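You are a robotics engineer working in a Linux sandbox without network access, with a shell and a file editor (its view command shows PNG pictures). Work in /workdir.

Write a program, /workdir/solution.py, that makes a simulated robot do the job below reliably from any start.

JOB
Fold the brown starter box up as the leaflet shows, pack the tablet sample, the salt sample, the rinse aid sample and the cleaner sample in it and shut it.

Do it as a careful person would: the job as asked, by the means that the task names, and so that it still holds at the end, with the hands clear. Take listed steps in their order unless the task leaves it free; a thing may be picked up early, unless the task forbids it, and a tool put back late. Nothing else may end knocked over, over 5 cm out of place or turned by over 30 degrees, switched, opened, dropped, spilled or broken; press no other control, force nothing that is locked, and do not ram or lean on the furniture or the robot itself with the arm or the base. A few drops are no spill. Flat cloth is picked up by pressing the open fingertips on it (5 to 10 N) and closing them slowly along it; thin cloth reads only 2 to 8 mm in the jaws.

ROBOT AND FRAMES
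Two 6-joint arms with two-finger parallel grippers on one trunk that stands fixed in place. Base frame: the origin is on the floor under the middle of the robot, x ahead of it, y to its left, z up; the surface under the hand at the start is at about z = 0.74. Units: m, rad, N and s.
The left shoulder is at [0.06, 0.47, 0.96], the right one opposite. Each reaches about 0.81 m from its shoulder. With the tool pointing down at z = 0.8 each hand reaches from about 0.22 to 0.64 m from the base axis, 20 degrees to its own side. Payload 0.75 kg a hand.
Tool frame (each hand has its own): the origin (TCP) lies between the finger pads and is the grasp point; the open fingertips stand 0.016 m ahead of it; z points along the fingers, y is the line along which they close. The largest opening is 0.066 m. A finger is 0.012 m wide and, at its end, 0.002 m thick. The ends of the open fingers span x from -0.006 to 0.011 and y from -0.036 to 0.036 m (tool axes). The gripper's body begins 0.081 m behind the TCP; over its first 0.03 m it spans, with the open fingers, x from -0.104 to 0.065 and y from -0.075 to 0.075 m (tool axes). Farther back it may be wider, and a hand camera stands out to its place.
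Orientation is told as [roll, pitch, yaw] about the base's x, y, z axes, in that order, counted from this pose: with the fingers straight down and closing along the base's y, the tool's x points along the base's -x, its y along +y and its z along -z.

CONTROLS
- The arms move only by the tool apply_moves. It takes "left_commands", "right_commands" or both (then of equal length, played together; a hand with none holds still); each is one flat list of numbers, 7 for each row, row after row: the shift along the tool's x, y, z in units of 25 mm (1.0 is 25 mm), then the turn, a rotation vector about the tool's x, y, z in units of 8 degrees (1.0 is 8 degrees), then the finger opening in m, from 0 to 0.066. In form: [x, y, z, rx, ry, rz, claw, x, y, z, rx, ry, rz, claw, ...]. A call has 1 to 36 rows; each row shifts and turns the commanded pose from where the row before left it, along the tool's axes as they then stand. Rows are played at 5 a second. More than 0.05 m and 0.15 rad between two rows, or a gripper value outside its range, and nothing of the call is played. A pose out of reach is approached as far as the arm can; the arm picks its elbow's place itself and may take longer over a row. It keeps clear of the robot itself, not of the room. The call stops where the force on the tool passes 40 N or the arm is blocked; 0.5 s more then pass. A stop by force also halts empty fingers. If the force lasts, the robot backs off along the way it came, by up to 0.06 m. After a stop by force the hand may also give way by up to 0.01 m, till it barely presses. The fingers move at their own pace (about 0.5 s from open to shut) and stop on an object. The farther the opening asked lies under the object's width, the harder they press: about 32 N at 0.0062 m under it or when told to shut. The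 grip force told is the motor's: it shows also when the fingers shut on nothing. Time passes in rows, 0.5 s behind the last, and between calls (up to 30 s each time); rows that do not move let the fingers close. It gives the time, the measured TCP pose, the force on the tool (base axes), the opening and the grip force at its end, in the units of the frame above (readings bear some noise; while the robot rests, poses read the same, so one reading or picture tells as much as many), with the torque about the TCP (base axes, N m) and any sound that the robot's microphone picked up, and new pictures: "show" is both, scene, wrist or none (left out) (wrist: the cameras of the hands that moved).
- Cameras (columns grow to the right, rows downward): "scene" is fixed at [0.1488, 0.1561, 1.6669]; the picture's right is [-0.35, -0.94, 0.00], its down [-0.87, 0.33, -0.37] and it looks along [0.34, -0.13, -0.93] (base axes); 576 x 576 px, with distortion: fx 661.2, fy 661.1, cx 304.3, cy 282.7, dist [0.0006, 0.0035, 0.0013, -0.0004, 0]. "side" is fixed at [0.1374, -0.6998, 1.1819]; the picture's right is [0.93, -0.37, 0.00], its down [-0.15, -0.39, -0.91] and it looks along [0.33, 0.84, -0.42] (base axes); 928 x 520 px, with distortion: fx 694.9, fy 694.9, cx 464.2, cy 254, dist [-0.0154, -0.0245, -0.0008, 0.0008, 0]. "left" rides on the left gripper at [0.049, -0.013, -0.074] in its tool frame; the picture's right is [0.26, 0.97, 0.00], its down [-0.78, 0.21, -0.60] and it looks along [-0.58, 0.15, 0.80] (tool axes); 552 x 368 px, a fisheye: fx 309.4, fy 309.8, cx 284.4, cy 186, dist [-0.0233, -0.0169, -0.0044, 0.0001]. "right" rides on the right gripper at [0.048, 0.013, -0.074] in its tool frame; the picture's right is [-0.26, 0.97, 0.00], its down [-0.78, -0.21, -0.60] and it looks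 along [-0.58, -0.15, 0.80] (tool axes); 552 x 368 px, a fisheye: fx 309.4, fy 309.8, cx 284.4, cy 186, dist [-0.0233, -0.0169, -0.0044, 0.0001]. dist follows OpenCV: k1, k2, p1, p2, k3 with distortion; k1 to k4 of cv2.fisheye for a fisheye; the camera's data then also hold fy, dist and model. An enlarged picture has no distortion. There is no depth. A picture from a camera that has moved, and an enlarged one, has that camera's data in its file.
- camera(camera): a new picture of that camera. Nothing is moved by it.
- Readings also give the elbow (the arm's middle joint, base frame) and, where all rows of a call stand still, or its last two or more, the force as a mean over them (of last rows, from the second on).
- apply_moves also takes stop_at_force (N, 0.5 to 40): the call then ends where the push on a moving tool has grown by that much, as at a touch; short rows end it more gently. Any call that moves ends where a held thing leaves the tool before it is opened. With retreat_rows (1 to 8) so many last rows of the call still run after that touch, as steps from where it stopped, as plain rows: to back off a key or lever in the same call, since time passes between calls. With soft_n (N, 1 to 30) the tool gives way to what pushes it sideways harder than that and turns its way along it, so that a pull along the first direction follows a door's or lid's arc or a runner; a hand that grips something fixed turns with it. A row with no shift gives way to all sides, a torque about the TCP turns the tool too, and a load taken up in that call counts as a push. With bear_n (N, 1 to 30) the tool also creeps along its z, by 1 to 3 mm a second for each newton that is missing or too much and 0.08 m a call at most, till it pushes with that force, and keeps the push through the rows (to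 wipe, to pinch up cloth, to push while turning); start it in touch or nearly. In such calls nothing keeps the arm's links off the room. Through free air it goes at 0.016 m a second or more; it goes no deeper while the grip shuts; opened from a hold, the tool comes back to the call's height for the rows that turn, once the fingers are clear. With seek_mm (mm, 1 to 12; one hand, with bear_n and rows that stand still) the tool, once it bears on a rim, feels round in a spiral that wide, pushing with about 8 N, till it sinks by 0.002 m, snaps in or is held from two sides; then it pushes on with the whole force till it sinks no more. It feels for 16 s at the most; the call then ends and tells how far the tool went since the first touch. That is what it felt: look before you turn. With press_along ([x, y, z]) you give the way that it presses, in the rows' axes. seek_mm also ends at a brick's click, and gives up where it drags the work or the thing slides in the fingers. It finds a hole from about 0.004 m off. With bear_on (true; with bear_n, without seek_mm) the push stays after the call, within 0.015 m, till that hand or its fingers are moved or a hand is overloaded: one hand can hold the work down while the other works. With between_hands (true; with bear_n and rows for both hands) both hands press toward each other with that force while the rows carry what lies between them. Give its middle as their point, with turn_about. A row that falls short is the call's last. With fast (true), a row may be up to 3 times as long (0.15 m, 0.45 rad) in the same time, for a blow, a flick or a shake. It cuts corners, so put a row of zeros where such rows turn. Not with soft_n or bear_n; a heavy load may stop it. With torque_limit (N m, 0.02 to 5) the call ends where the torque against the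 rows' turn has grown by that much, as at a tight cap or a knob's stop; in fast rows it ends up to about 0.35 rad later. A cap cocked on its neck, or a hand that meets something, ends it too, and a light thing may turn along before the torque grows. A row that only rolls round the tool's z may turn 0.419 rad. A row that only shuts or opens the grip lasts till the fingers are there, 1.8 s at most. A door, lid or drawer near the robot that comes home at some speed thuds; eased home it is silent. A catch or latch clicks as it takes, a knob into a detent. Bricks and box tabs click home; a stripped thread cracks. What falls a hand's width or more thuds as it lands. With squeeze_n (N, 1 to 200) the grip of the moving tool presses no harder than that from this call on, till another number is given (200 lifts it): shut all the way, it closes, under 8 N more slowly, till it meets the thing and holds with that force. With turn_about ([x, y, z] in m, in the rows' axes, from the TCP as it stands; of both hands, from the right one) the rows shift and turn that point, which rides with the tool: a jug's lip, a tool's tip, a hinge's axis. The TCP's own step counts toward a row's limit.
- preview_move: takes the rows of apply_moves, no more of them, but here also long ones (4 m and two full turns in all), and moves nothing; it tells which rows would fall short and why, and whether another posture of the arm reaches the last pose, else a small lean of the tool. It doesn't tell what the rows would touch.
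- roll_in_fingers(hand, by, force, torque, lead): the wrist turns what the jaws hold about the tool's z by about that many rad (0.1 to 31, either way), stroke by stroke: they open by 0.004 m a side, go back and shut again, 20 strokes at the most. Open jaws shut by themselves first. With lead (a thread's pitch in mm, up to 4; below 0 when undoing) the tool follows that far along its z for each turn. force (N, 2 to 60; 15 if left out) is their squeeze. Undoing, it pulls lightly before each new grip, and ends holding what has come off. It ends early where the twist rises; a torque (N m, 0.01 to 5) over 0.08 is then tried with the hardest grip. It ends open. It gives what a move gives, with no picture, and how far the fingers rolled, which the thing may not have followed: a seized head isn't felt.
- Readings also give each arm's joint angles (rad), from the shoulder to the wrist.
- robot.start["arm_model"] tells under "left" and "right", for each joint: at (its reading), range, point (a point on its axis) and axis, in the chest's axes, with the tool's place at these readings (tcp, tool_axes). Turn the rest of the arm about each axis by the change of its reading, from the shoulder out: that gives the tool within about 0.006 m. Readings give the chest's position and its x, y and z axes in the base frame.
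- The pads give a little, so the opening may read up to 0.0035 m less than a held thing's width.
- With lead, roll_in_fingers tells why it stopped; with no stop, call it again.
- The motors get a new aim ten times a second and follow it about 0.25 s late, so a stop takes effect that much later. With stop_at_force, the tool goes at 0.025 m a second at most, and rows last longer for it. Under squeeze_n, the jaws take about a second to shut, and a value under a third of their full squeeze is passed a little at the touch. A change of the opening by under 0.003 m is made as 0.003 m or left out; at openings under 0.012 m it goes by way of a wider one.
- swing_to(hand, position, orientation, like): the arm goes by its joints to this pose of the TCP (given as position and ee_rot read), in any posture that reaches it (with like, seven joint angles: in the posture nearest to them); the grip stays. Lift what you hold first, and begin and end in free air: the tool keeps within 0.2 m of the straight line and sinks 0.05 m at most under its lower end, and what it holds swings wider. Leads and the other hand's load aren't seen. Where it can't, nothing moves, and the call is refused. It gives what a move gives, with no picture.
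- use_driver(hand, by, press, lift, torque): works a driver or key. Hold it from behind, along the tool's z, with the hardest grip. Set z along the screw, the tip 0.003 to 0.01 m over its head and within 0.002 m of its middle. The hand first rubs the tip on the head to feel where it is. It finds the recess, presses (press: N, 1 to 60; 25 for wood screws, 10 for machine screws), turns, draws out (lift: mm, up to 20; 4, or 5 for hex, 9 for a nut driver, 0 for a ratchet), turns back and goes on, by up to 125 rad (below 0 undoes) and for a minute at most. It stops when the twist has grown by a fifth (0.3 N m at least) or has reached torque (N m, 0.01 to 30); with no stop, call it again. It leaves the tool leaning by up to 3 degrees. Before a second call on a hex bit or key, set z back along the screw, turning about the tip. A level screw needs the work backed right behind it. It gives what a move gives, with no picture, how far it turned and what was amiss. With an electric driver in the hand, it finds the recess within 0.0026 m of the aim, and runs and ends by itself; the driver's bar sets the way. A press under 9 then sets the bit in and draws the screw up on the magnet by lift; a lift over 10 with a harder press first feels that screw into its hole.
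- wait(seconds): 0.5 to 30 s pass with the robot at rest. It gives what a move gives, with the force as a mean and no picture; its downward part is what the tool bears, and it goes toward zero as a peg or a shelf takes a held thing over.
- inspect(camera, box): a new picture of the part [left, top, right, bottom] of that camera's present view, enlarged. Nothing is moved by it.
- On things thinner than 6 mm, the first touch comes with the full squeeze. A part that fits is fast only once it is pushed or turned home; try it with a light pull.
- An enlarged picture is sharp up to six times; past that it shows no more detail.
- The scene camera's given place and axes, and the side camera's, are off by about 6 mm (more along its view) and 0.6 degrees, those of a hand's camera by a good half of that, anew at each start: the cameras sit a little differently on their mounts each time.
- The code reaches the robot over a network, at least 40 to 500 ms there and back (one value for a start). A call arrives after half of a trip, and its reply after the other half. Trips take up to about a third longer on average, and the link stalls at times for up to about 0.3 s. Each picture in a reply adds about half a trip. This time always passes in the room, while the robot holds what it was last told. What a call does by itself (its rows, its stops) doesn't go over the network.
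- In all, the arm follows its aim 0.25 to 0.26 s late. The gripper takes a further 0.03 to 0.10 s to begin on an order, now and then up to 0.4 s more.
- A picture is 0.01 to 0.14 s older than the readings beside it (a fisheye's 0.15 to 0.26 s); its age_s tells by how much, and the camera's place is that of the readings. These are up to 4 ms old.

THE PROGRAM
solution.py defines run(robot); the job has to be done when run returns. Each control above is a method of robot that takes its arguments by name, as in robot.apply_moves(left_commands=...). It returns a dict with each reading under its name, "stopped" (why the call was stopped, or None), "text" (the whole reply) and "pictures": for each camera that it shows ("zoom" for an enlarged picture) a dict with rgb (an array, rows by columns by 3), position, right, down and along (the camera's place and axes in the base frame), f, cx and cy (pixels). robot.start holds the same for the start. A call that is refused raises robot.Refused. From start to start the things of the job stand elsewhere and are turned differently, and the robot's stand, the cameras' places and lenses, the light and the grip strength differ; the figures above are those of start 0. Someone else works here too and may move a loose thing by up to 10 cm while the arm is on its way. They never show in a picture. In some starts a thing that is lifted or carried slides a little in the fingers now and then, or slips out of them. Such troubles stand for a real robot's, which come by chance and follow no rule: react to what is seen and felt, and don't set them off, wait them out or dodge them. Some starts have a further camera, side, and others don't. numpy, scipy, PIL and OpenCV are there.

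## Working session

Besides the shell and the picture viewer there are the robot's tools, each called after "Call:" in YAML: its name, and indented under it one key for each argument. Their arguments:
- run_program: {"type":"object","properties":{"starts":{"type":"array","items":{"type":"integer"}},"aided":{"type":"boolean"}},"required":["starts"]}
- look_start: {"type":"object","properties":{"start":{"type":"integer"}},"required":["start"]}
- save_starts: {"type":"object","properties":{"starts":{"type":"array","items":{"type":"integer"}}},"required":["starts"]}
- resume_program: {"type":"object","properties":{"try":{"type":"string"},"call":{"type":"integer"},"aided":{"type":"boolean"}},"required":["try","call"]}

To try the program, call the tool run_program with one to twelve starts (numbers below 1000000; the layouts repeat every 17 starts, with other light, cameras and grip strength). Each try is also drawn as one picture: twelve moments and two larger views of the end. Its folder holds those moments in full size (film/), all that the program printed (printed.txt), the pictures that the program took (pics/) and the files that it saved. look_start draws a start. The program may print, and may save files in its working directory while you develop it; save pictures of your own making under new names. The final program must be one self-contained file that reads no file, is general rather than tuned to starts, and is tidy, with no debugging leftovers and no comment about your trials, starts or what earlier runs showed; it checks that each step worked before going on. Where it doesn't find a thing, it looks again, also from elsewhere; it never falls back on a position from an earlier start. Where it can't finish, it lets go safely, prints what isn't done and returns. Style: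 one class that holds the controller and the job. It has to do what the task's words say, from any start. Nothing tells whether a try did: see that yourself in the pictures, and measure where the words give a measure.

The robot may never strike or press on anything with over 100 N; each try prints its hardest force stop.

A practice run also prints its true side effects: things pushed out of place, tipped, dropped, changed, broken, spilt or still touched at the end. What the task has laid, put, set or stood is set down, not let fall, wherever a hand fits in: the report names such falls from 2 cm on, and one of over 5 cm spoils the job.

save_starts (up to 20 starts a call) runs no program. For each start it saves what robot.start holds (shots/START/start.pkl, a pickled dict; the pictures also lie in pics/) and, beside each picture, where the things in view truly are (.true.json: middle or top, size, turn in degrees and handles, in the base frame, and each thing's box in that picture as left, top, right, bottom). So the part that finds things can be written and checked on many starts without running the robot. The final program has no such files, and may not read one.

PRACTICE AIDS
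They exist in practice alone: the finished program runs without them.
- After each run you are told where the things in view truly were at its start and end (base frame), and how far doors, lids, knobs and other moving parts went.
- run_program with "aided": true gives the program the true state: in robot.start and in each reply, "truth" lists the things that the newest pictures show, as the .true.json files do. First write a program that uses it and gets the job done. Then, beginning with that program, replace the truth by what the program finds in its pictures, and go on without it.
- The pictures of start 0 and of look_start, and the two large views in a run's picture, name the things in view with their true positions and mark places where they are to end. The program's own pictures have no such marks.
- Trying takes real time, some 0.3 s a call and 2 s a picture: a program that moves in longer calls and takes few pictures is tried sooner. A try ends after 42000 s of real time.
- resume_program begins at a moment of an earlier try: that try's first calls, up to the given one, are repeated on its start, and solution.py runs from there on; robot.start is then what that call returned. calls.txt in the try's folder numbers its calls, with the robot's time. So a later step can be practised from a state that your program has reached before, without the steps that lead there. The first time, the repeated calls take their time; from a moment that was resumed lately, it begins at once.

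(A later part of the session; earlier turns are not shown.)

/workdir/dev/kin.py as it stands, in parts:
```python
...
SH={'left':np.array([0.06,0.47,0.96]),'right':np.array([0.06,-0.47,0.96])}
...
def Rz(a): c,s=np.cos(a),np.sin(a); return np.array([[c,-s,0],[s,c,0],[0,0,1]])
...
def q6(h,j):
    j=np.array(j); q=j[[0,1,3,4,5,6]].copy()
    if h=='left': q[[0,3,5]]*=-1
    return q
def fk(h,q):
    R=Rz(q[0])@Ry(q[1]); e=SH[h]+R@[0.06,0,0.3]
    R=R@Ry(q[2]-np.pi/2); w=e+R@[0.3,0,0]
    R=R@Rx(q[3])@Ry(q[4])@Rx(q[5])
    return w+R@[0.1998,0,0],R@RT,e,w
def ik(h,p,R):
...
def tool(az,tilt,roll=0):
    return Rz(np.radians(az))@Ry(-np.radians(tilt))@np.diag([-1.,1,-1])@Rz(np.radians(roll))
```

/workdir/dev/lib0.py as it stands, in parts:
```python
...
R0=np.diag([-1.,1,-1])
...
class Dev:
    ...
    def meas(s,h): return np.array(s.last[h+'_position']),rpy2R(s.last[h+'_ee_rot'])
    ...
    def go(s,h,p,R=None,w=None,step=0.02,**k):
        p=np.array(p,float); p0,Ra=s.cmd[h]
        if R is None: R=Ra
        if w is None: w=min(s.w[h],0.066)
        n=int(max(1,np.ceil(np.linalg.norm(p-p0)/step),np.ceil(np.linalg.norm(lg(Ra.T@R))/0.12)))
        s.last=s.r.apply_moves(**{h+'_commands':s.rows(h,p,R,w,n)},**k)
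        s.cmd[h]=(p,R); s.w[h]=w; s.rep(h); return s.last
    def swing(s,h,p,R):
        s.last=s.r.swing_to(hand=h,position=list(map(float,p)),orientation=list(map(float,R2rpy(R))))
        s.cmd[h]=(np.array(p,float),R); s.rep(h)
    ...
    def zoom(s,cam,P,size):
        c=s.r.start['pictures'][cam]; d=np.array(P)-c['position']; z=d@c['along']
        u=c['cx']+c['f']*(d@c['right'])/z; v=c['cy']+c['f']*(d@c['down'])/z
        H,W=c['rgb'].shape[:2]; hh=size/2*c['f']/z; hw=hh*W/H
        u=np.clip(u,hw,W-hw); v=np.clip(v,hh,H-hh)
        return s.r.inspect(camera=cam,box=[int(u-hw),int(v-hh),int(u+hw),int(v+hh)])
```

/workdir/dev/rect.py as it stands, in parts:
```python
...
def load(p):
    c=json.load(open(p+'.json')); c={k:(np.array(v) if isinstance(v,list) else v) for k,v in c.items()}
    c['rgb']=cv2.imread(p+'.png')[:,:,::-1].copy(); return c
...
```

View /workdir/view/a.png

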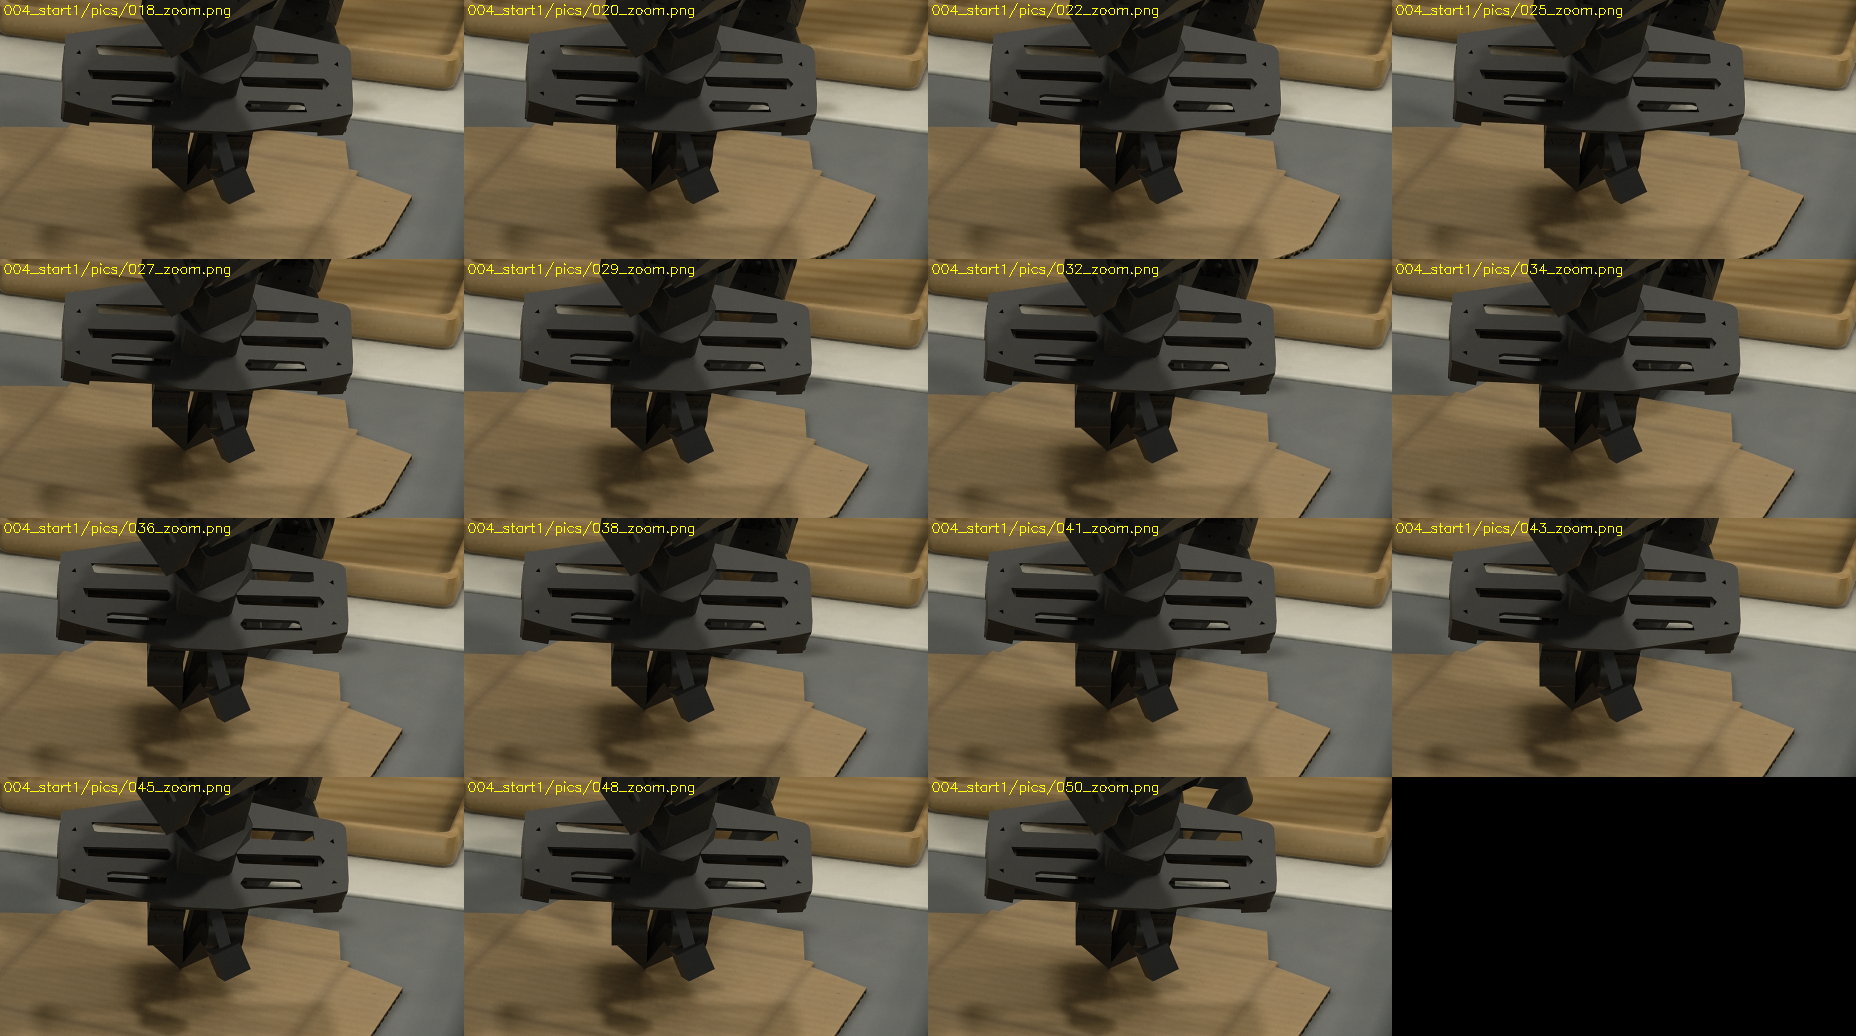

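```bash
cd /workdir; cat > dev/lib1.py <<'E'
import builtins
_LOG=open('log.txt','w')
def print(*a): builtins.print(*a,file=_LOG,flush=True)
def truth(r):
    t=r.get('truth') or []
    if isinstance(t,dict): t=t['things']
    return {x['name'].replace('brown starter ','').replace('box ',''):x for x in t}
class Dev(Dev):
    def boxframe(s):
        b=s.T['box']; s.B=(np.array([*b['centre'][:2],0.74]),Rz(np.radians(b['yaw']))); s.yaw=b['yaw']
    def W(s,x,y,z): return s.B[0]+s.B[1]@np.array([x,y,z])/1000
    def tip(s,h,p,R,w=None,f=0,**k):
        w=s.w[h] if w is None else w; w=min(w,0.066)
        return s.go(h,np.array(p)-R@[0.002,f*w/2,0.016],R,w,**k)
    def tipnow(s,h,f=0):
        p,R=s.meas(h); return p+R@[0.002,f*s.last[h+'_width']/2,0.016]
    def state(s,cam='scene',P=None,size=0.3):
        r=s.zoom(cam,s.W(0,60,0) if P is None else P,size); t=truth(r); s.T.update(t)
        print('   STATE',{k:v['now'] for k,v in t.items() if 'now' in v and abs(v['now'])>0.5},[t['box'][k] for k in('centre','yaw','tilt')] if 'box' in t else '')
E
cat dev/lib0.py dev/kin.py dev/lib1.py > solution.py; cat >> solution.py <<'E'
def run(robot):
    d=Dev(robot); d.T=truth(robot.start); d.boxframe()
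    rng=np.random.default_rng(1); data=[]
    for h,o,sg in(('right','left',1),('left','right',-1)):
        d.swing(o,[0.33,0.5*sg,1.0],R0)
        first=True; n=0
        while n<36:
            p=np.array([rng.uniform(.3,.5),rng.uniform(-.12,.12),rng.uniform(.80,.90)])
            R=tool(sg*rng.uniform(-10,110),rng.uniform(0,48),0)@Rz(np.radians(rng.uniform(-100,100)))
            s=ik(h,p,R)
            if s is None or s[1]>0.59 or s[0][4]<0.3 or abs(s[0][3])>1.9 or abs(s[0][5])>2.5: continue
            n+=1
            try:
                d.swing(h,p+[0,0,0.02],R)
            except robot.Refused as e:
                print('refused',e); continue
            r=d.go(h,p,R)
            r2=robot.camera(camera=h)
            data.append(dict(h=h,p=p,R=R,r={k:v for k,v in r.items() if k!='pictures'},pic=r2['pictures'][h]))
    pickle.dump(dict(data=data,T=d.T),open('data.pkl','wb'))
E
```

```text
(no output)
```

Call:
run_program:
  starts: [3,10]
  aided: true

```text
start 3: the program ran to its end; ended at 223 s after 218 calls; force stops 0; side effects: none; picture: runs/005_start3/film.png
truly, at the start (base frame, m): brown starter box middle [0.395, -0.025, 0.741], turned 179.0 degrees; tablet sample middle [0.606, -0.083, 0.749], turned 175.0 degrees; brown starter box inside top [0.395, -0.026, 0.743], turned 179.0 degrees; salt sample middle [0.604, 0.042, 0.749], turned -166.0 degrees; rinse aid sample middle [0.677, -0.167, 0.749], turned -104.0 degrees; cleaner sample middle [0.595, -0.258, 0.749], turned 136.0 degrees; brown starter box front wall middle [0.396, 0.07, 0.741], turned to -0.0 degrees (shut 90.0, open 0.0); brown starter box wall top middle [0.396, 0.096, 0.741], turned to -0.0 degrees (shut 90.0, open 0.0); brown starter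 box right front ear middle [0.282, 0.074, 0.741], turned to -0.0 degrees (shut 90.0, open 0.0); brown starter box lid middle [0.392, -0.208, 0.741], turned to -0.0 degrees (shut 90.0, open 0.0); brown starter box inner wall middle [0.397, 0.121, 0.741], turned to 0.0 degrees (shut 90.0, open 0.0); brown starter box right side middle [0.28, -0.023, 0.741], turned to 0.0 degrees (shut 90.0, open 0.0); brown starter box lid flap middle [0.391, -0.292, 0.741], turned to 0.0 degrees (shut 90.0, open 0.0); brown starter box right lid wing middle [0.288, -0.209, 0.741], turned to 0.0 degrees (shut 90.0, open 0.0); brown starter box back wall middle [0.393, -0.119, 0.741], turned to -0.0 degrees (shut 90.0, open 0.0); brass hose adapter middle [0.358, 0.212, 0.759], turned -90.0 degrees
truly, at the end (base frame, m): brown starter box middle [0.395, -0.025, 0.741], turned 179.0 degrees; tablet sample middle [0.606, -0.083, 0.749], turned 175.0 degrees; brown starter box inside top [0.395, -0.026, 0.743], turned 179.0 degrees; salt sample middle [0.604, 0.042, 0.749], turned -166.0 degrees; rinse aid sample middle [0.677, -0.167, 0.749], turned -104.0 degrees; cleaner sample middle [0.595, -0.258, 0.749], turned 136.0 degrees; brown starter box left front ear middle [0.51, 0.071, 0.741], turned to -0.0 degrees (shut 90.0, open 0.0); brown starter box wall top middle [0.396, 0.096, 0.741], turned to -0.0 degrees (shut 90.0, open 0.0); brown starter box front wall middle [0.396, 0.07, 0.741], turned to -0.0 degrees (shut 90.0, open 0.0); brown starter box inner wall middle [0.397, 0.121, 0.741], turned to 0.0 degrees (shut 90.0, open 0.0); blue coil middle [0.446, 0.229, 0.755], turned -83.0 degrees; brown starter box left side middle [0.509, -0.026, 0.741], turned to 0.0 degrees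 (shut 90.0, open 0.0); brass hose adapter middle [0.358, 0.212, 0.759], turned -90.0 degrees; brown starter box right front ear middle [0.282, 0.074, 0.741], turned to -0.0 degrees (shut 90.0, open 0.0); black yoke middle [0.533, 0.27, 0.75], turned -86.0 degrees; yellow strainer middle [0.348, 0.275, 0.75], turned -90.0 degrees
truly, parts that move: brown starter box front wall turns from 90 (shut) to 0 (open) degrees: -0 at the start, -0 to -0 on the way, -0 at the end; brown starter box wall top turns from 90 (shut) to 0 (open) degrees: -0 at the start, -0 to -0 on the way, -0 at the end; brown starter box right front ear turns from 90 (shut) to 0 (open) degrees: -0 at the start, -0 to -0 on the way, -0 at the end; brown starter box lid turns from 90 (shut) to 0 (open) degrees: -0 at the start, -0 to -0 on the way, -0 at the end; brown starter box inner wall turns from 90 (shut) to 0 (open) degrees: 0 at the start, 0 to 0 on the way, 0 at the end; brown starter box right side turns from 90 (shut) to 0 (open) degrees: 0 at the start, 0 to 0 on the way, 0 at the end; brown starter box lid flap turns from 90 (shut) to 0 (open) degrees: 0 at the start, 0 to 0 on the way, 0 at the end; brown starter box right lid wing turns from 90 (shut) to 0 (open) degrees: 0 at the start, 0 to 0 on the way, 0 at the end

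start 10: the program ran to its end; ended at 257 s after 218 calls; force stops 0; side effects: none; picture: runs/005_start10/film.png
truly, at the start (base frame, m): brown starter box middle [0.415, 0.012, 0.741], turned -174.0 degrees; tablet sample middle [0.655, 0.252, 0.749], turned -73.0 degrees; brown starter box inside top [0.415, 0.01, 0.743], turned -174.0 degrees; salt sample middle [0.629, 0.135, 0.749], turned -91.0 degrees; rinse aid sample middle [0.673, -0.157, 0.749], turned -172.0 degrees; cleaner sample middle [0.729, -0.252, 0.749], turned 52.0 degrees; brown starter box inner wall middle [0.399, 0.157, 0.741], turned to 0.0 degrees (shut 90.0, open 0.0); brown starter box wall top middle [0.401, 0.132, 0.741], turned to -0.0 degrees (shut 90.0, open 0.0); brown starter box front wall middle [0.404, 0.106, 0.741], turned to -0.0 degrees (shut 90.0, open 0.0); brass hose adapter middle [0.408, 0.312, 0.759], turned -90.0 degrees; brown starter box right front ear middle [0.291, 0.096, 0.741], turned to -0.0 degrees (shut 90.0, open 0.0); brown starter box left front ear middle [0.517, 0.121, 0.741], turned to -0.0 degrees (shut 90.0, open 0.0); blue coil middle [0.496, 0.329, 0.755], turned -83.0 degrees; yellow strainer middle [0.398, 0.375, 0.75], turned -90.0 degrees; brown starter box right side middle [0.301, -0.001, 0.741], turned to 0.0 degrees (shut 90.0, open 0.0); brown starter box left side middle [0.528, 0.025, 0.741], turned to 0.0 degrees (shut 90.0, open 0.0)
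truly, at the end (base frame, m): brown starter box middle [0.415, 0.012, 0.741], turned -174.0 degrees; tablet sample middle [0.655, 0.252, 0.749], turned -73.0 degrees; brown starter box inside top [0.415, 0.01, 0.743], turned -174.0 degrees; salt sample middle [0.629, 0.135, 0.749], turned -91.0 degrees; rinse aid sample middle [0.673, -0.157, 0.749], turned -172.0 degrees; cleaner sample middle [0.729, -0.252, 0.749], turned 52.0 degrees; brown starter box front wall middle [0.404, 0.106, 0.741], turned to -0.0 degrees (shut 90.0, open 0.0); brown starter box left front ear middle [0.517, 0.121, 0.741], turned to -0.0 degrees (shut 90.0, open 0.0); brown starter box wall top middle [0.401, 0.132, 0.741], turned to -0.0 degrees (shut 90.0, open 0.0); brown starter box inner wall middle [0.399, 0.157, 0.741], turned to 0.0 degrees (shut 90.0, open 0.0); brown starter box left side middle [0.528, 0.025, 0.741], turned to 0.0 degrees (shut 90.0, open 0.0); brown starter box right front ear middle [0.291, 0.096, 0.741], turned to -0.0 degrees (shut 90.0, open 0.0); brown starter box back wall middle [0.425, -0.082, 0.741], turned to -0.0 degrees (shut 90.0, open 0.0); brown starter box left back ear middle [0.539, -0.068, 0.741], turned to 0.0 degrees (shut 90.0, open 0.0); brown starter box right side middle [0.301, -0.001, 0.741], turned to 0.0 degrees (shut 90.0, open 0.0); brass hose adapter middle [0.408, 0.312, 0.759], turned -90.0 degrees
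truly, parts that move: brown starter box inner wall turns from 90 (shut) to 0 (open) degrees: 0 at the start, 0 to 0 on the way, 0 at the end; brown starter box wall top turns from 90 (shut) to 0 (open) degrees: -0 at the start, -0 to -0 on the way, -0 at the end; brown starter box front wall turns from 90 (shut) to 0 (open) degrees: -0 at the start, -0 to -0 on the way, -0 at the end; brown starter box right front ear turns from 90 (shut) to 0 (open) degrees: -0 at the start, -0 to -0 on the way, -0 at the end; brown starter box left front ear turns from 90 (shut) to 0 (open) degrees: -0 at the start, -0 to -0 on the way, -0 at the end; brown starter box right side turns from 90 (shut) to 0 (open) degrees: 0 at the start, 0 to 0 on the way, 0 at the end; brown starter box left side turns from 90 (shut) to 0 (open) degrees: 0 at the start, 0 to 0 on the way, 0 at the end; brown starter box back wall turns from 90 (shut) to 0 (open) degrees: -0 at the start, -0 to -0 on the way, -0 at the end
```

```bash
cd /workdir; ls runs/005_start3; cat > dev/t.py <<'E'
import sys; sys.path.insert(0,'dev')
from kin import *; import pickle
np.set_printoptions(precision=2,suppress=True,linewidth=200)
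def jac(h,q):
    p,R,_,_=fk(h,q); J=np.zeros((6,6))
    for i in range(6):
        d=q.copy(); d[i]+=1e-6; p2,R2,_,_=fk(h,d); J[:3,i]=(p2-p)/1e-6; J[3:,i]=Rot.from_matrix(R2@R.T).as_rotvec()/1e-6
    return J
for run in ('005_start3','005_start10'):
  D=pickle.load(open(f'runs/{run}/data.pkl','rb'))['data']
  for h in SH:
    E=[];T=[];Q=[]
    for x in D:
        if x['h']!=h: continue
        r=x['r']; q=q6(h,r[h+'_joint angles']); qc=ik(h,x['p'],x['R'])[0]
        if q[4]<0: continue
        tau=jac(h,q).T@np.r_[r[h+'_contact_force'],r[h+'_wrist_torque']]
        E.append(np.degrees(q-qc));T.append(tau);Q.append(q)
    E=np.array(E);T=np.array(T)
    print(run,h,len(E),'\n mean',E.mean(0),'sd',E.std(0),'min',E.min(0),'max',E.max(0),'\n tau mean',T.mean(0),T.std(0))
    if run=='005_start3' and h=='right':
        for e,t,q in list(zip(E,T,Q))[:14]: print(q,e,t)
E
python3 dev/t.py
```

```text
calls.txt
data.pkl
film
film.png
log.txt
pics
printed.txt
solution.py
005_start3 left 36 
 mean [ 0.02  0.52 -0.07 -0.06  0.36  0.09] sd [0.12 0.17 0.2  0.32 0.2  0.32] min [-0.2   0.27 -0.41 -0.7  -0.13 -0.57] max [0.23 1.08 0.44 0.58 0.73 0.62] 
 tau mean [ 0.01 -2.26 -1.79  0.01 -0.33 -0.  ] [0.32 0.45 0.51 0.14 0.39 0.06]
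005_start3 right 36 
 mean [ 0.03  0.47 -0.02 -0.05  0.27  0.02] sd [0.11 0.26 0.24 0.37 0.19 0.33] min [-0.17  0.1  -0.45 -0.87 -0.16 -0.74] max [0.2  1.35 0.6  0.64 0.72 0.67] 
 tau mean [ 0.03 -2.14 -1.7  -0.   -0.3  -0.  ] [0.42 0.52 0.96 0.19 0.74 0.05]
[ 1.01  0.84  1.09 -0.66  1.04  1.54] [ 0.08  0.21  0.17  0.64  0.13 -0.74] [ 0.25 -2.89 -1.91 -0.38 -0.19  0.05]
[0.7  0.46 1.7  0.56 0.68 0.32] [ 0.18  0.49 -0.37 -0.62  0.51  0.67] [ 0.61 -2.21 -1.63  0.27 -0.05 -0.09]
[0.85 0.49 1.53 0.03 0.7  0.82] [-0.14  0.32 -0.01 -0.04  0.26  0.17] [-0.77 -2.33 -2.04 -0.08 -0.54  0.06]
[1.09 0.97 0.67 0.06 1.37 0.67] [ 0.05  0.52  0.01 -0.1   0.29  0.19] [ 0.23 -2.01 -1.08  0.03  0.01  0.04]
[ 0.69  0.3   1.99  1.04  0.67 -1.83] [ 0.2   0.28 -0.08 -0.87  0.29  0.52] [ 0.06 -1.65 -1.71  0.36  0.06 -0.07]
[ 0.71  0.28  2.09  1.16  0.42 -2.4 ] [-0.08  0.18 -0.13 -0.59  0.16  0.24] [-0.43 -1.95 -1.87  0.23 -0.04 -0.05]
[ 1.03  0.84  0.86  0.09  1.36 -0.89] [-0.05  0.62 -0.17 -0.06  0.35  0.29] [-0.05 -2.61 -2.18  0.09 -0.72 -0.03]
[ 0.8   0.59  1.36 -0.22  0.97  0.09] [-0.03  0.83  0.19  0.4   0.11 -0.37] [-0.07 -1.61 -2.71 -0.14 -1.24  0.05]
[ 0.87  0.73  1.23 -0.21  1.09  0.85] [-0.01  0.39  0.07  0.26 -0.03 -0.11] [ 0.22 -1.89 -1.38  0.   -0.19  0.03]
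[ 1.03  0.6   1.57  0.34  0.48 -0.82] [-0.11  0.39 -0.17 -0.45  0.38  0.15] [-0.07 -2.9  -2.46  0.08 -0.64 -0.07]
[ 0.93  0.9   0.82 -0.19  1.02 -0.61] [ 0.05  0.49  0.02  0.29  0.32 -0.47] [ 0.19 -2.91 -2.08 -0.06 -0.62  0.03]
[ 0.8   0.95  0.86 -0.16  1.2   1.78] [ 0.09  0.5  -0.04  0.42  0.26 -0.36] [ 0.05 -3.08 -1.94 -0.12 -0.29  0.  ]
[ 0.81  0.51  1.74 -0.16  0.35  0.08] [-0.09  0.21  0.05 -0.27  0.28  0.18] [-0.64 -2.32 -1.97 -0.06 -0.51  0.06]
[ 1.05  0.48  1.73 -0.21  0.73  0.98] [ 0.07  0.1   0.13 -0.13  0.19  0.1 ] [-0.34 -2.4  -2.08 -0.17 -0.39  0.05]
005_start10 left 36 
 mean [-0.01  0.51 -0.05 -0.07  0.28  0.1 ] sd [0.1  0.22 0.27 0.38 0.24 0.39] min [-0.24  0.11 -0.44 -1.1  -0.24 -0.74] max [0.23 1.22 0.61 0.64 0.73 1.42] 
 tau mean [ 0.01 -2.36 -1.86 -0.04 -0.42  0.  ] [0.47 0.68 1.13 0.17 0.76 0.06]
005_start10 right 36 
 mean [-0.01  0.45 -0.05  0.03  0.31 -0.09] sd [0.1  0.3  0.35 0.41 0.27 0.4 ] min [-0.23  0.03 -1.31 -0.93 -0.3  -1.29] max [0.2  1.47 0.6  1.48 1.2  1.03] 
 tau mean [ 0.01 -2.11 -1.51  0.01 -0.2  -0.  ] [0.34 0.52 0.82 0.15 0.59 0.05]
```

```bash
cd /workdir; cat > dev/vis.py <<'E'
import sys; sys.path.insert(0,'dev')
import numpy as np, cv2, json, pickle
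from kin import *
from scipy.optimize import least_squares
np.set_printoptions(precision=2,suppress=True,linewidth=200)
def rv(v): return Rot.from_rotvec(v).as_matrix()
def lg(R): return Rot.from_matrix(R).as_rotvec()
R0=np.diag([-1.,1,-1])
def rpy2R(r): return Rot.from_euler('xyz',r).as_matrix()@R0
def load(p):
    c=json.load(open(p+'.json')); c={k:(np.array(v) if isinstance(v,list) else v) for k,v in c.items()}
    c['rgb']=cv2.imread(p+'.png')[:,:,::-1].copy(); return c
def campose(c):
    R=np.stack([c['right'],c['down'],c['along']],1); u,s,v=np.linalg.svd(R); return np.array(c['position']),u@v
def lens(c,X):
    x,y,z=X[...,0],X[...,1],X[...,2]; m=c.get('model')
    if m=='fisheye':
        r=np.hypot(x,y)+1e-12; t=np.arctan2(r,z); k=c['dist']; t=np.minimum(t,1.4); t2=t*t
        s=t*(1+t2*(k[0]+t2*(k[1]+t2*(k[2]+t2*k[3]))))/r; a,b=x*s,y*s
    else:
        a,b=x/z,y/z
        if m=='radial':
            k1,k2,p1,p2,k3=c['dist']; r2=a*a+b*b; s=1+r2*(k1+r2*(k2+r2*k3))
            a,b=a*s+2*p1*a*b+p2*(r2+2*a*a),b*s+p1*(r2+2*b*b)+2*p2*a*b
    return np.stack([c['cx']+c['f']*a,c['cy']+c.get('fy',c['f'])*b],-1)
def ray(c,uv):
    uv=np.array(uv,float); a=(uv[...,0]-c['cx'])/c['f']; b=(uv[...,1]-c['cy'])/c.get('fy',c['f'])
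    if c.get('model')=='fisheye':
        d=np.hypot(a,b)+1e-12; t=d.copy(); k=c['dist']
        for i in range(12): t2=t*t; t=d/(1+t2*(k[0]+t2*(k[1]+t2*(k[2]+t2*k[3]))))
        return np.stack([a/d*np.sin(t),b/d*np.sin(t),np.cos(t)],-1)
    v=np.stack([a,b,a*0+1],-1); return v/np.linalg.norm(v,axis=-1,keepdims=True)
HALF=[(0,-165.5),(32,-165.5),(35,-168.5),(65,-168.5),(68,-165.5),(85.5,-165.5),(88.5,-123.5),(88.5,-116.5),(94,-116.5),(94,-126),(124.5,-126),(134.7,-105.5),(134.7,-68),(136.5,-68),(136.5,68),(135,68),(135,100.5),(124.5,121),(94.3,121),None,(87,124),(95,125.5),(103,130.5),(110,138),(117,148.5),(124.5,164),(124.5,229),(87,243),(87,249.5),(82,249.5),(70,286),(0,286)]
SLOT=[(32,-66.5),(32,-62.5),(68,-62.5),(68,-66.5),(32,-66.5)]
def outline(step=4):
    P=[];N=[]
    for poly in (HALF,SLOT):
      for a,b in zip(poly,poly[1:]):
        if a is None or b is None: continue
        a=np.array(a,float);b=np.array(b,float);L=np.linalg.norm(b-a)
        if L<6: continue
        n=max(1,int(L/step)); t=(b-a)/L
        for i in range(n):
            p=a+(b-a)*(i+.5)/n
            for s in(1,-1): P.append([s*p[0],p[1],3]); N.append([s*t[1],-t[0],0])
    return np.array(P)/1000,np.array(N)
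def cardness(rgb):
    f=cv2.GaussianBlur(rgb.astype(np.float32),(0,0),0.7); return (f[...,0]-f[...,2])/(f.sum(-1)+60)
def sample(im,uv): return cv2.remap(im,uv[...,0].astype(np.float32),uv[...,1].astype(np.float32),cv2.INTER_LINEAR,borderMode=cv2.BORDER_REPLICATE)
def fit_cam(c,P,N,mask,pose=None,ranges=(45,30,18,10,6,4,3),draw=None):
    p,R=pose or campose(c); F=cardness(c['rgb']); H,W=F.shape
    for rg in ranges:
        X=(P-p)@R; uv=lens(c,X); T=np.cross([0,0,1],N)
        t=lens(c,(P+T*1e-4-p)@R)-uv; t/=np.linalg.norm(t,axis=1,keepdims=True)+1e-12; n=np.stack([t[:,1],-t[:,0]],1)
        n*=np.sign(((lens(c,(P+N*1e-4-p)@R)-uv)*n).sum(1))[:,None]
        s=np.arange(-rg-3,rg+3.1,0.5); pts=uv[:,None]+n[:,None]*s[None,:,None]
        prof=sample(F,pts); mk=sample(mask,pts)+((pts[...,0]<2)|(pts[...,0]>W-3)|(pts[...,1]<2)|(pts[...,1]>H-3))
        g=cv2.GaussianBlur(prof[:,:-4]-prof[:,4:],(5,1),1.0); g[(mk[:,:-4]+mk[:,4:])>0]=0; g[:,:3]=0; g[:,-3:]=0
        j=g.argmax(1); i=np.arange(len(j)); ok=(g[i,j]>0.03)&(X[:,2]>0.02)&(mk[i,len(s)//2]==0)
        j=np.clip(j,1,g.shape[1]-2); den=g[i,j-1]+g[i,j+1]-2*g[i,j]; off=s[j+2]+0.25*np.clip((g[i,j-1]-g[i,j+1])/np.minimum(den,-1e-9),-1,1)
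        tg=(uv+n*off[:,None])[ok]; nn=n[ok]; PP=P[ok]
        if ok.sum()<20: return None
        pr=np.array([100,100,100,15,15,15.])
        def f(x): return np.r_[((lens(c,(PP-p-x[:3])@(rv(x[3:])@R))-tg)*nn).sum(1),x*pr*rg/5]
        r=least_squares(f,np.zeros(6),loss='cauchy',f_scale=max(0.7,rg/6),x_scale=[.01]*3+[.05]*3)
        p=p+r.x[:3]; R=rv(r.x[3:])@R
    res=r.fun[:-6]; J=r.jac[:-6]
    if draw is not None:
        for q in lens(c,(P-p)@R): cv2.circle(draw,(int(q[0]+.5),int(q[1]+.5)),1,(255,0,0),-1)
        for q,e in zip(tg,res): cv2.circle(draw,(int(q[0]+.5),int(q[1]+.5)),1,(0,255,0) if abs(e)<1 else (0,0,255),-1)
    vis=((X[:,2]>0.02)&(mk[i,len(s)//2]==0)).sum()
    return p,R,(abs(res)<1).sum(),vis,J.T@J
E
cat > dev/t.py <<'E'
from vis import *
P,N=outline()
out={}
for run in ('005_start3','005_start10'):
  D=pickle.load(open(f'runs/{run}/data.pkl','rb')); b=D['T']['box']; Rb=Rz(np.radians(b['yaw'])); c0=np.array([*b['centre'][:2],0.74])
  ims=[]
  for h in SH:
    st=np.array([x['pic']['rgb'].max(-1) for x in D['data'] if x['h']==h]); mask=cv2.dilate((np.percentile(st,80,axis=0)<75).astype(np.uint8),np.ones((7,7))).astype(np.float32)
    for x in D['data']:
        if x['h']!=h: continue
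        c=x['pic']; im=c['rgb'][:,:,::-1].copy()
        r=fit_cam(c,P@Rb.T+c0,N@Rb.T,mask,draw=im); x['fit']=r
        if r is None: continue
        p0,Ra=campose(c); pt=np.array(x['r'][h+'_position']); dR=r[1]@Ra.T
        if len(ims)<12 or 1: ims.append(im)
        if run=='005_start3': print(h,r[2],r[3],(r[0]+dR@(pt-p0)-pt)*1000,np.degrees(lg(dR)),q6(h,x['r'][h+'_joint angles'])) if len(ims)%3==0 else 0
  out[run]=D
  cv2.imwrite(f'view/{run}.png',np.vstack([np.hstack(ims[i:i+3]) for i in range(0,9,3)]))
pickle.dump(out,open('dev/fits.pkl','wb'))
E
python3 dev/t.py
```

```text
left 171 186 [ 9.79 -7.55  1.  ] [-0.21 -0.02  2.43] [-0.83  0.52  1.72 -0.53  0.72  0.59]
left 155 166 [ -0.85 -13.85   1.91] [-1.3  -0.24  1.99] [-1.07  0.86  0.92  0.03  1.28  1.26]
left 152 157 [ -2.27 -13.96   7.76] [-2.08  0.57  1.17] [-0.99  0.77  1.4   0.99  0.48  0.26]
left 132 153 [5.74 3.03 0.34] [-1.01 -0.27  1.93] [-1.1   0.82  1.03  0.2   1.18 -1.29]
left 193 208 [10.33 -6.37  2.47] [-0.66 -0.06  2.28] [-0.88  0.46  1.81 -0.21  0.66  0.2 ]
left 67 70 [3.6  0.14 2.83] [-0.46 -1.22  2.09] [-0.81  0.65  1.22  0.24  1.08 -1.02]
left 101 112 [ 7.86 -4.63  0.8 ] [-1.01 -1.54  1.95] [-0.86  0.92  0.84  0.12  1.32 -0.13]
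left 205 222 [  1.59 -13.43   4.96] [-1.46 -0.13  1.9 ] [-0.77  0.7   1.31 -0.04  0.75  1.39]
left 144 151 [ 5.33 -9.03  8.92] [-0.49 -0.23  2.27] [-0.6   0.57  1.52 -0.59  0.65  1.31]
left 85 90 [ 4.34  3.14 -0.45] [-1.4  -0.6   1.86] [-1.03  0.96  0.78  0.03  0.99 -1.09]
left 87 91 [-0.22  4.32 -2.74] [-0.73 -0.56  1.82] [-0.67  0.53  1.45 -0.21  0.81 -1.11]
left 90 92 [-1.59  5.87 -0.07] [-1.41 -1.03  1.64] [-0.77  0.61  1.24  0.04  1.1  -1.54]
right 134 148 [-5.34  2.92 -2.4 ] [-1.45 -2.9   2.77] [0.85 0.49 1.53 0.03 0.7  0.82]
right 155 195 [-0.13  1.79 -1.83] [-2.15 -3.2   2.63] [ 0.71  0.28  2.09  1.16  0.42 -2.4 ]
right 116 131 [-3.57  1.91 -1.56] [-1.33 -2.41  3.  ] [ 0.87  0.73  1.23 -0.21  1.09  0.85]
right 74 74 [-8.59  6.24  3.72] [-0.3  -2.44  3.62] [ 0.8   0.95  0.86 -0.16  1.2   1.78]
right 98 115 [ 1.48  1.87 -0.91] [-0.71 -2.79  2.67] [ 0.9   0.96  0.89 -0.01  1.13 -1.23]
right 147 172 [-4.61  4.48 -1.67] [-0.91 -2.19  2.79] [ 1.    0.96  0.76 -0.18  1.15  2.12]
right 104 121 [-2.06  0.75 -2.71] [-0.91 -2.75  2.86] [ 1.07  0.94  0.98 -0.11  0.95  0.28]
right 96 102 [-0.84  1.5  -3.12] [-0.75 -3.06  2.47] [ 1.11  0.86  1.    0.17  0.89 -0.02]
right 164 182 [-7.    5.01 -1.57] [-0.56 -2.16  3.65] [ 1.02  0.41  1.92 -0.05  0.44  1.7 ]
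right 106 173 [  0.58  -1.38 -13.98] [ 1.08 -3.48  2.79] [ 0.52  0.78  1.38  0.76  0.98 -2.32]
right 142 162 [-3.04  3.08 -2.85] [-1.08 -2.92  2.73] [ 1.04  0.64  1.37 -0.08  0.8   0.48]
right 169 198 [ 0.45  1.89 -0.86] [-1.08 -2.54  3.05] [ 0.88  0.53  1.48 -0.06  1.11 -0.48]
```

View /workdir/view/005_start3.png

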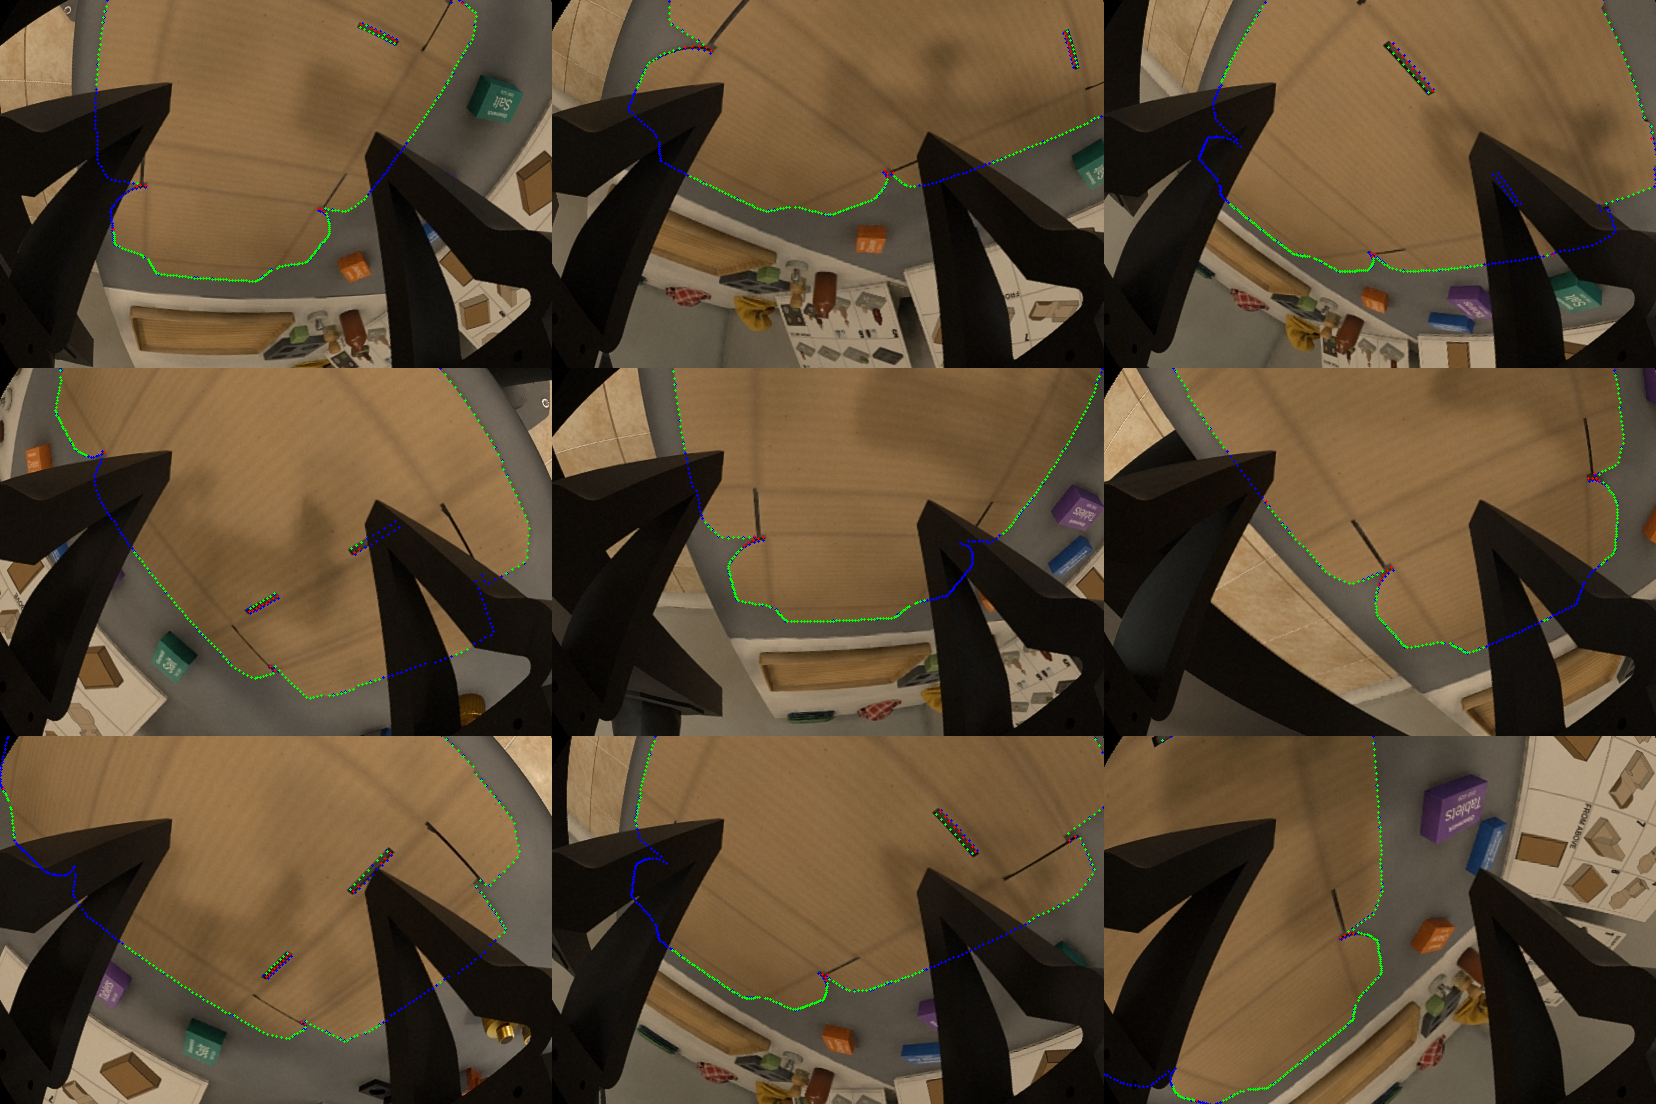

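```bash
cd /workdir; cat > dev/t2.py <<'E'
from vis import *
out=pickle.load(open('dev/fits.pkl','rb'))
def jac(h,q):
    p,R,_,_=fk(h,q); J=np.zeros((6,6))
    for i in range(6):
        d=q.copy(); d[i]+=1e-6; p2,R2,_,_=fk(h,d); J[:3,i]=(p2-p)/1e-6; J[3:,i]=Rot.from_matrix(R2@R.T).as_rotvec()/1e-6
    return J
def grav(h,q):
    def U(q):
        p,R,e,w=fk(h,q); return 9.81*(0.8*(e[2]*.75)+0.75*(e[2]+w[2])/2+0.1*w[2]+0.75*(p+R@[-0.01,0,-0.11])[2])
    return np.array([-(U(q+np.eye(6)[i]*1e-6)-U(q))/1e-6 for i in range(6)])
for run,D in out.items():
  for h in SH:
    S=[]
    for x in D['data']:
        if x['h']!=h or x['fit'] is None or x['fit'][2]<0.8*x['fit'][3]: continue
        r=x['r']; q=q6(h,r[h+'_joint angles']); pt=np.array(r[h+'_position']); Rt=rpy2R(r[h+'_ee_rot'])
        p0,Ra=campose(x['pic']); qc=ik(h,x['p'],x['R'])[0]
        if q[4]<0: continue
        w,V=np.linalg.eigh(x['fit'][4]); L=(V*np.sqrt(np.maximum(w,0))).T
        S.append((q,Rt.T@(p0-pt),Rt.T@Ra,x['fit'][0],x['fit'][1],L/np.sqrt(x['fit'][2]),grav(h,q),q-qc))
    def model(x,s,use):
        q=s[0]+x[:6]+use[0]*x[18:24]*s[6]+use[1]*x[24:30]*np.tanh(s[6]/0.05)+use[2]*x[30:36]*s[7]
        p,R,_,_=fk(h,q); pc=p+R@(s[1]+x[6:9]); Rc=R@rv(x[9:12])@s[2]
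        B=rv(x[15:18]); return B@(pc-SH[h])+SH[h]+x[12:15],B@Rc,p
    for use in([0,0,0],[1,0,0],[1,1,0],[1,1,1]):
        def f(x):
            o=[]
            for s in S:
                p,R,_=model(x,s,use); o.append(s[5]@np.r_[p-s[3],lg(R@s[4].T)])
            return np.r_[np.concatenate(o),x[:6]*5,x[6:9]*100,x[9:12]*30,x[12:15]*300,x[15:18]*100,x[18:30]*10,x[30:]*.5]
        r=least_squares(f,np.zeros(36),loss='soft_l1',x_scale=.01)
        e=[]
        for s in S:
            p,R,pt=model(r.x,s,use); dR=s[4]@R.T; e.append(np.r_[(s[3]+dR@(pt-p)-pt)*1000,np.degrees(lg(dR))])
        x=r.x
        print(run,h,len(S),use,'px',np.sqrt((r.fun[:-36]**2).sum()/len(S)).round(2),'rms',np.sqrt((np.array(e)**2).mean(0)))
        if use[0] and not use[1] or use[2]: print('    off',np.degrees(x[:6]),'cam',x[6:9]*1000,np.degrees(x[9:12]),'base',x[12:15]*1000,np.degrees(x[15:18]),'\n    flex',np.degrees(x[18:24]),'lash',np.degrees(x[24:30]),'err',x[30:])
E
python3 dev/t2.py
```

```text
005_start3 left 36 [0, 0, 0] px 0.69 rms [1.41 1.61 1.4  0.26 0.39 0.18]
005_start3 left 36 [1, 0, 0] px 0.65 rms [1.39 1.6  1.41 0.26 0.4  0.18]
    off [-0.25  0.04 -0.39 -0.07 -0.81 -2.16] cam [-7.04  5.51  1.68] [-0.38 -0.17 -0.17] base [ 0.77 -0.75  0.13] [-0.22  0.01 -0.  ] 
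    flex [-0.   -0.02  0.17  0.16 -0.09 -0.51] lash [0. 0. 0. 0. 0. 0.] err [0. 0. 0. 0. 0. 0.]
005_start3 left 36 [1, 1, 0] px 0.64 rms [1.38 1.58 1.39 0.25 0.38 0.18]
005_start3 left 36 [1, 1, 1] px 0.59 rms [1.43 1.62 1.35 0.25 0.39 0.19]
    off [-0.22  0.02 -0.13 -0.06 -0.79 -2.17] cam [-7.12  5.48  1.33] [-0.36 -0.13 -0.17] base [ 0.37 -0.77 -0.06] [-0.21  0.01 -0.  ] 
    flex [-0.   -0.02  0.08  0.65 -0.16 -0.18] lash [-0.    0.01 -0.03 -0.12  0.03 -0.02] err [-0.02  0.2  -0.04  0.   -0.11  0.01]
005_start3 right 32 [0, 0, 0] px 0.76 rms [1.35 1.55 1.63 0.4  0.35 0.29]
005_start3 right 32 [1, 0, 0] px 0.72 rms [1.36 1.53 1.66 0.39 0.34 0.29]
    off [ 0.39  0.01 -0.08 -1.78 -1.1  -1.95] cam [ 2.26 -1.52  1.44] [0.37 0.01 0.01] base [-4.59  1.54 -0.21] [ 0.01 -0.24  0.  ] 
    flex [-0.    0.01  0.06  0.35  0.56  0.71] lash [0. 0. 0. 0. 0. 0.] err [0. 0. 0. 0. 0. 0.]
005_start3 right 32 [1, 1, 0] px 0.72 rms [1.37 1.53 1.65 0.38 0.35 0.29]
005_start3 right 32 [1, 1, 1] px 0.66 rms [1.39 1.56 1.62 0.38 0.35 0.31]
    off [ 0.38  0.16 -0.11 -1.83 -0.98 -2.  ] cam [ 2.51 -1.71  0.08] [ 0.31 -0.02  0.01] base [-4.32  1.82 -0.37] [ 0.06 -0.18  0.  ] 
    flex [ 0.    0.01  0.04  0.38  0.23 -0.24] lash [ 0.    0.04 -0.03 -0.    0.06  0.21] err [-0.08  0.05 -0.17 -0.15 -0.23 -0.27]
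005_start10 left 35 [0, 0, 0] px 0.63 rms [2.14 1.36 2.14 0.34 0.67 0.35]
005_start10 left 35 [1, 0, 0] px 0.57 rms [2.13 1.34 2.18 0.34 0.69 0.34]
    off [-1.62  1.59 -1.07  4.37  1.13  1.28] cam [-4.68  1.56  1.61] [-0.05 -0.05 -0.02] base [ 7.22 -2.06  0.89] [-0.12 -0.48 -0.  ] 
    flex [-0.   -0.07  0.28 -0.4  -0.43 -1.06] lash [0. 0. 0. 0. 0. 0.] err [0. 0. 0. 0. 0. 0.]
005_start10 left 35 [1, 1, 0] px 0.54 rms [2.1  1.28 2.16 0.33 0.67 0.34]
005_start10 left 35 [1, 1, 1] px 0.5 rms [2.05 1.26 2.15 0.33 0.67 0.34]
    off [-1.6   1.16 -0.68  4.3   1.06  1.33] cam [-4.82  1.65  1.92] [-0.   -0.   -0.02] base [ 6.95 -2.32  0.64] [-0.08 -0.57 -0.  ] 
    flex [-0.   -0.07  0.26  0.1  -0.85 -0.06] lash [-0.    0.29 -0.17 -0.1   0.17 -0.08] err [-0.1   0.06 -0.01 -0.02 -0.26 -0.11]
005_start10 right 26 [0, 0, 0] px 0.72 rms [1.65 0.89 1.1  0.29 0.48 0.31]
005_start10 right 26 [1, 0, 0] px 0.7 rms [1.69 0.95 1.07 0.28 0.47 0.31]
    off [-1.25 -0.53 -0.19  2.81 -1.85 -2.62] cam [ 1.69 -0.57  3.81] [ 0.22 -0.15 -0.05] base [-7.29  1.19 -0.61] [ 0.23  0.23 -0.  ] 
    flex [-0.    0.01  0.19  0.18 -0.15  1.03] lash [0. 0. 0. 0. 0. 0.] err [0. 0. 0. 0. 0. 0.]
005_start10 right 26 [1, 1, 0] px 0.7 rms [1.74 0.96 1.06 0.28 0.48 0.33]
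005_start10 right 26 [1, 1, 1] px 0.64 rms [1.73 0.93 1.07 0.3  0.46 0.33]
    off [-1.27 -0.39 -0.04  2.81 -2.18 -2.66] cam [ 1.8  -0.53  3.11] [ 0.23 -0.17 -0.06] base [-7.45  0.99 -0.59] [ 0.25  0.26 -0.  ] 
    flex [-0.    0.02  0.1   0.24 -0.43  0.09] lash [-0.   -0.1  -0.01 -0.01  0.5   0.15] err [-0.25 -0.02 -0.15 -0.13 -0.32 -0.06]
```

```bash
cd /workdir; cat > dev/t3.py <<'E'
from vis import *
out=pickle.load(open('dev/fits.pkl','rb'))
ims=[]
for run,D in out.items():
  for h in SH:
    st=np.array([x['pic']['rgb'] for x in D['data'] if x['h']==h]); m=np.median(st,0)
    x=[x for x in D['data'] if x['h']==h][0]; r=x['r']; p0,Ra=campose(x['pic']); Rt=rpy2R(r[h+'_ee_rot'])
    print(run,h,(Rt.T@(p0-r[h+'_position']))*1000,(Rt.T@Ra).T.round(4).tolist())
    m=(255*(m/255)**0.5).astype(np.uint8)[:,:,::-1]
    im=cv2.resize(m[50:250,80:480],None,fx=2.4,fy=2.4,interpolation=cv2.INTER_CUBIC)
    ims.append(im)
cv2.imwrite('view/a.png',np.vstack([np.hstack(ims[:2]),np.hstack(ims[2:])]))
E
python3 dev/t3.py
```

```text
005_start3 left [ 49.68 -13.39 -73.08] [[0.2562, 0.9666, -0.0015], [-0.7762, 0.2048, -0.5964], [-0.5761, 0.154, 0.8027]]
005_start3 right [ 48.51  13.43 -73.37] [[-0.2557, 0.9667, -0.0014], [-0.775, -0.2059, -0.5975], [-0.5779, -0.1517, 0.8019]]
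005_start10 left [ 49.02 -12.57 -73.77] [[0.256, 0.9667, 0.0007], [-0.7761, 0.2059, -0.5961], [-0.5764, 0.152, 0.8029]]
005_start10 right [ 47.81  12.76 -73.12] [[-0.2557, 0.9668, -0.0005], [-0.7758, -0.2055, -0.5966], [-0.5768, -0.1521, 0.8026]]
```

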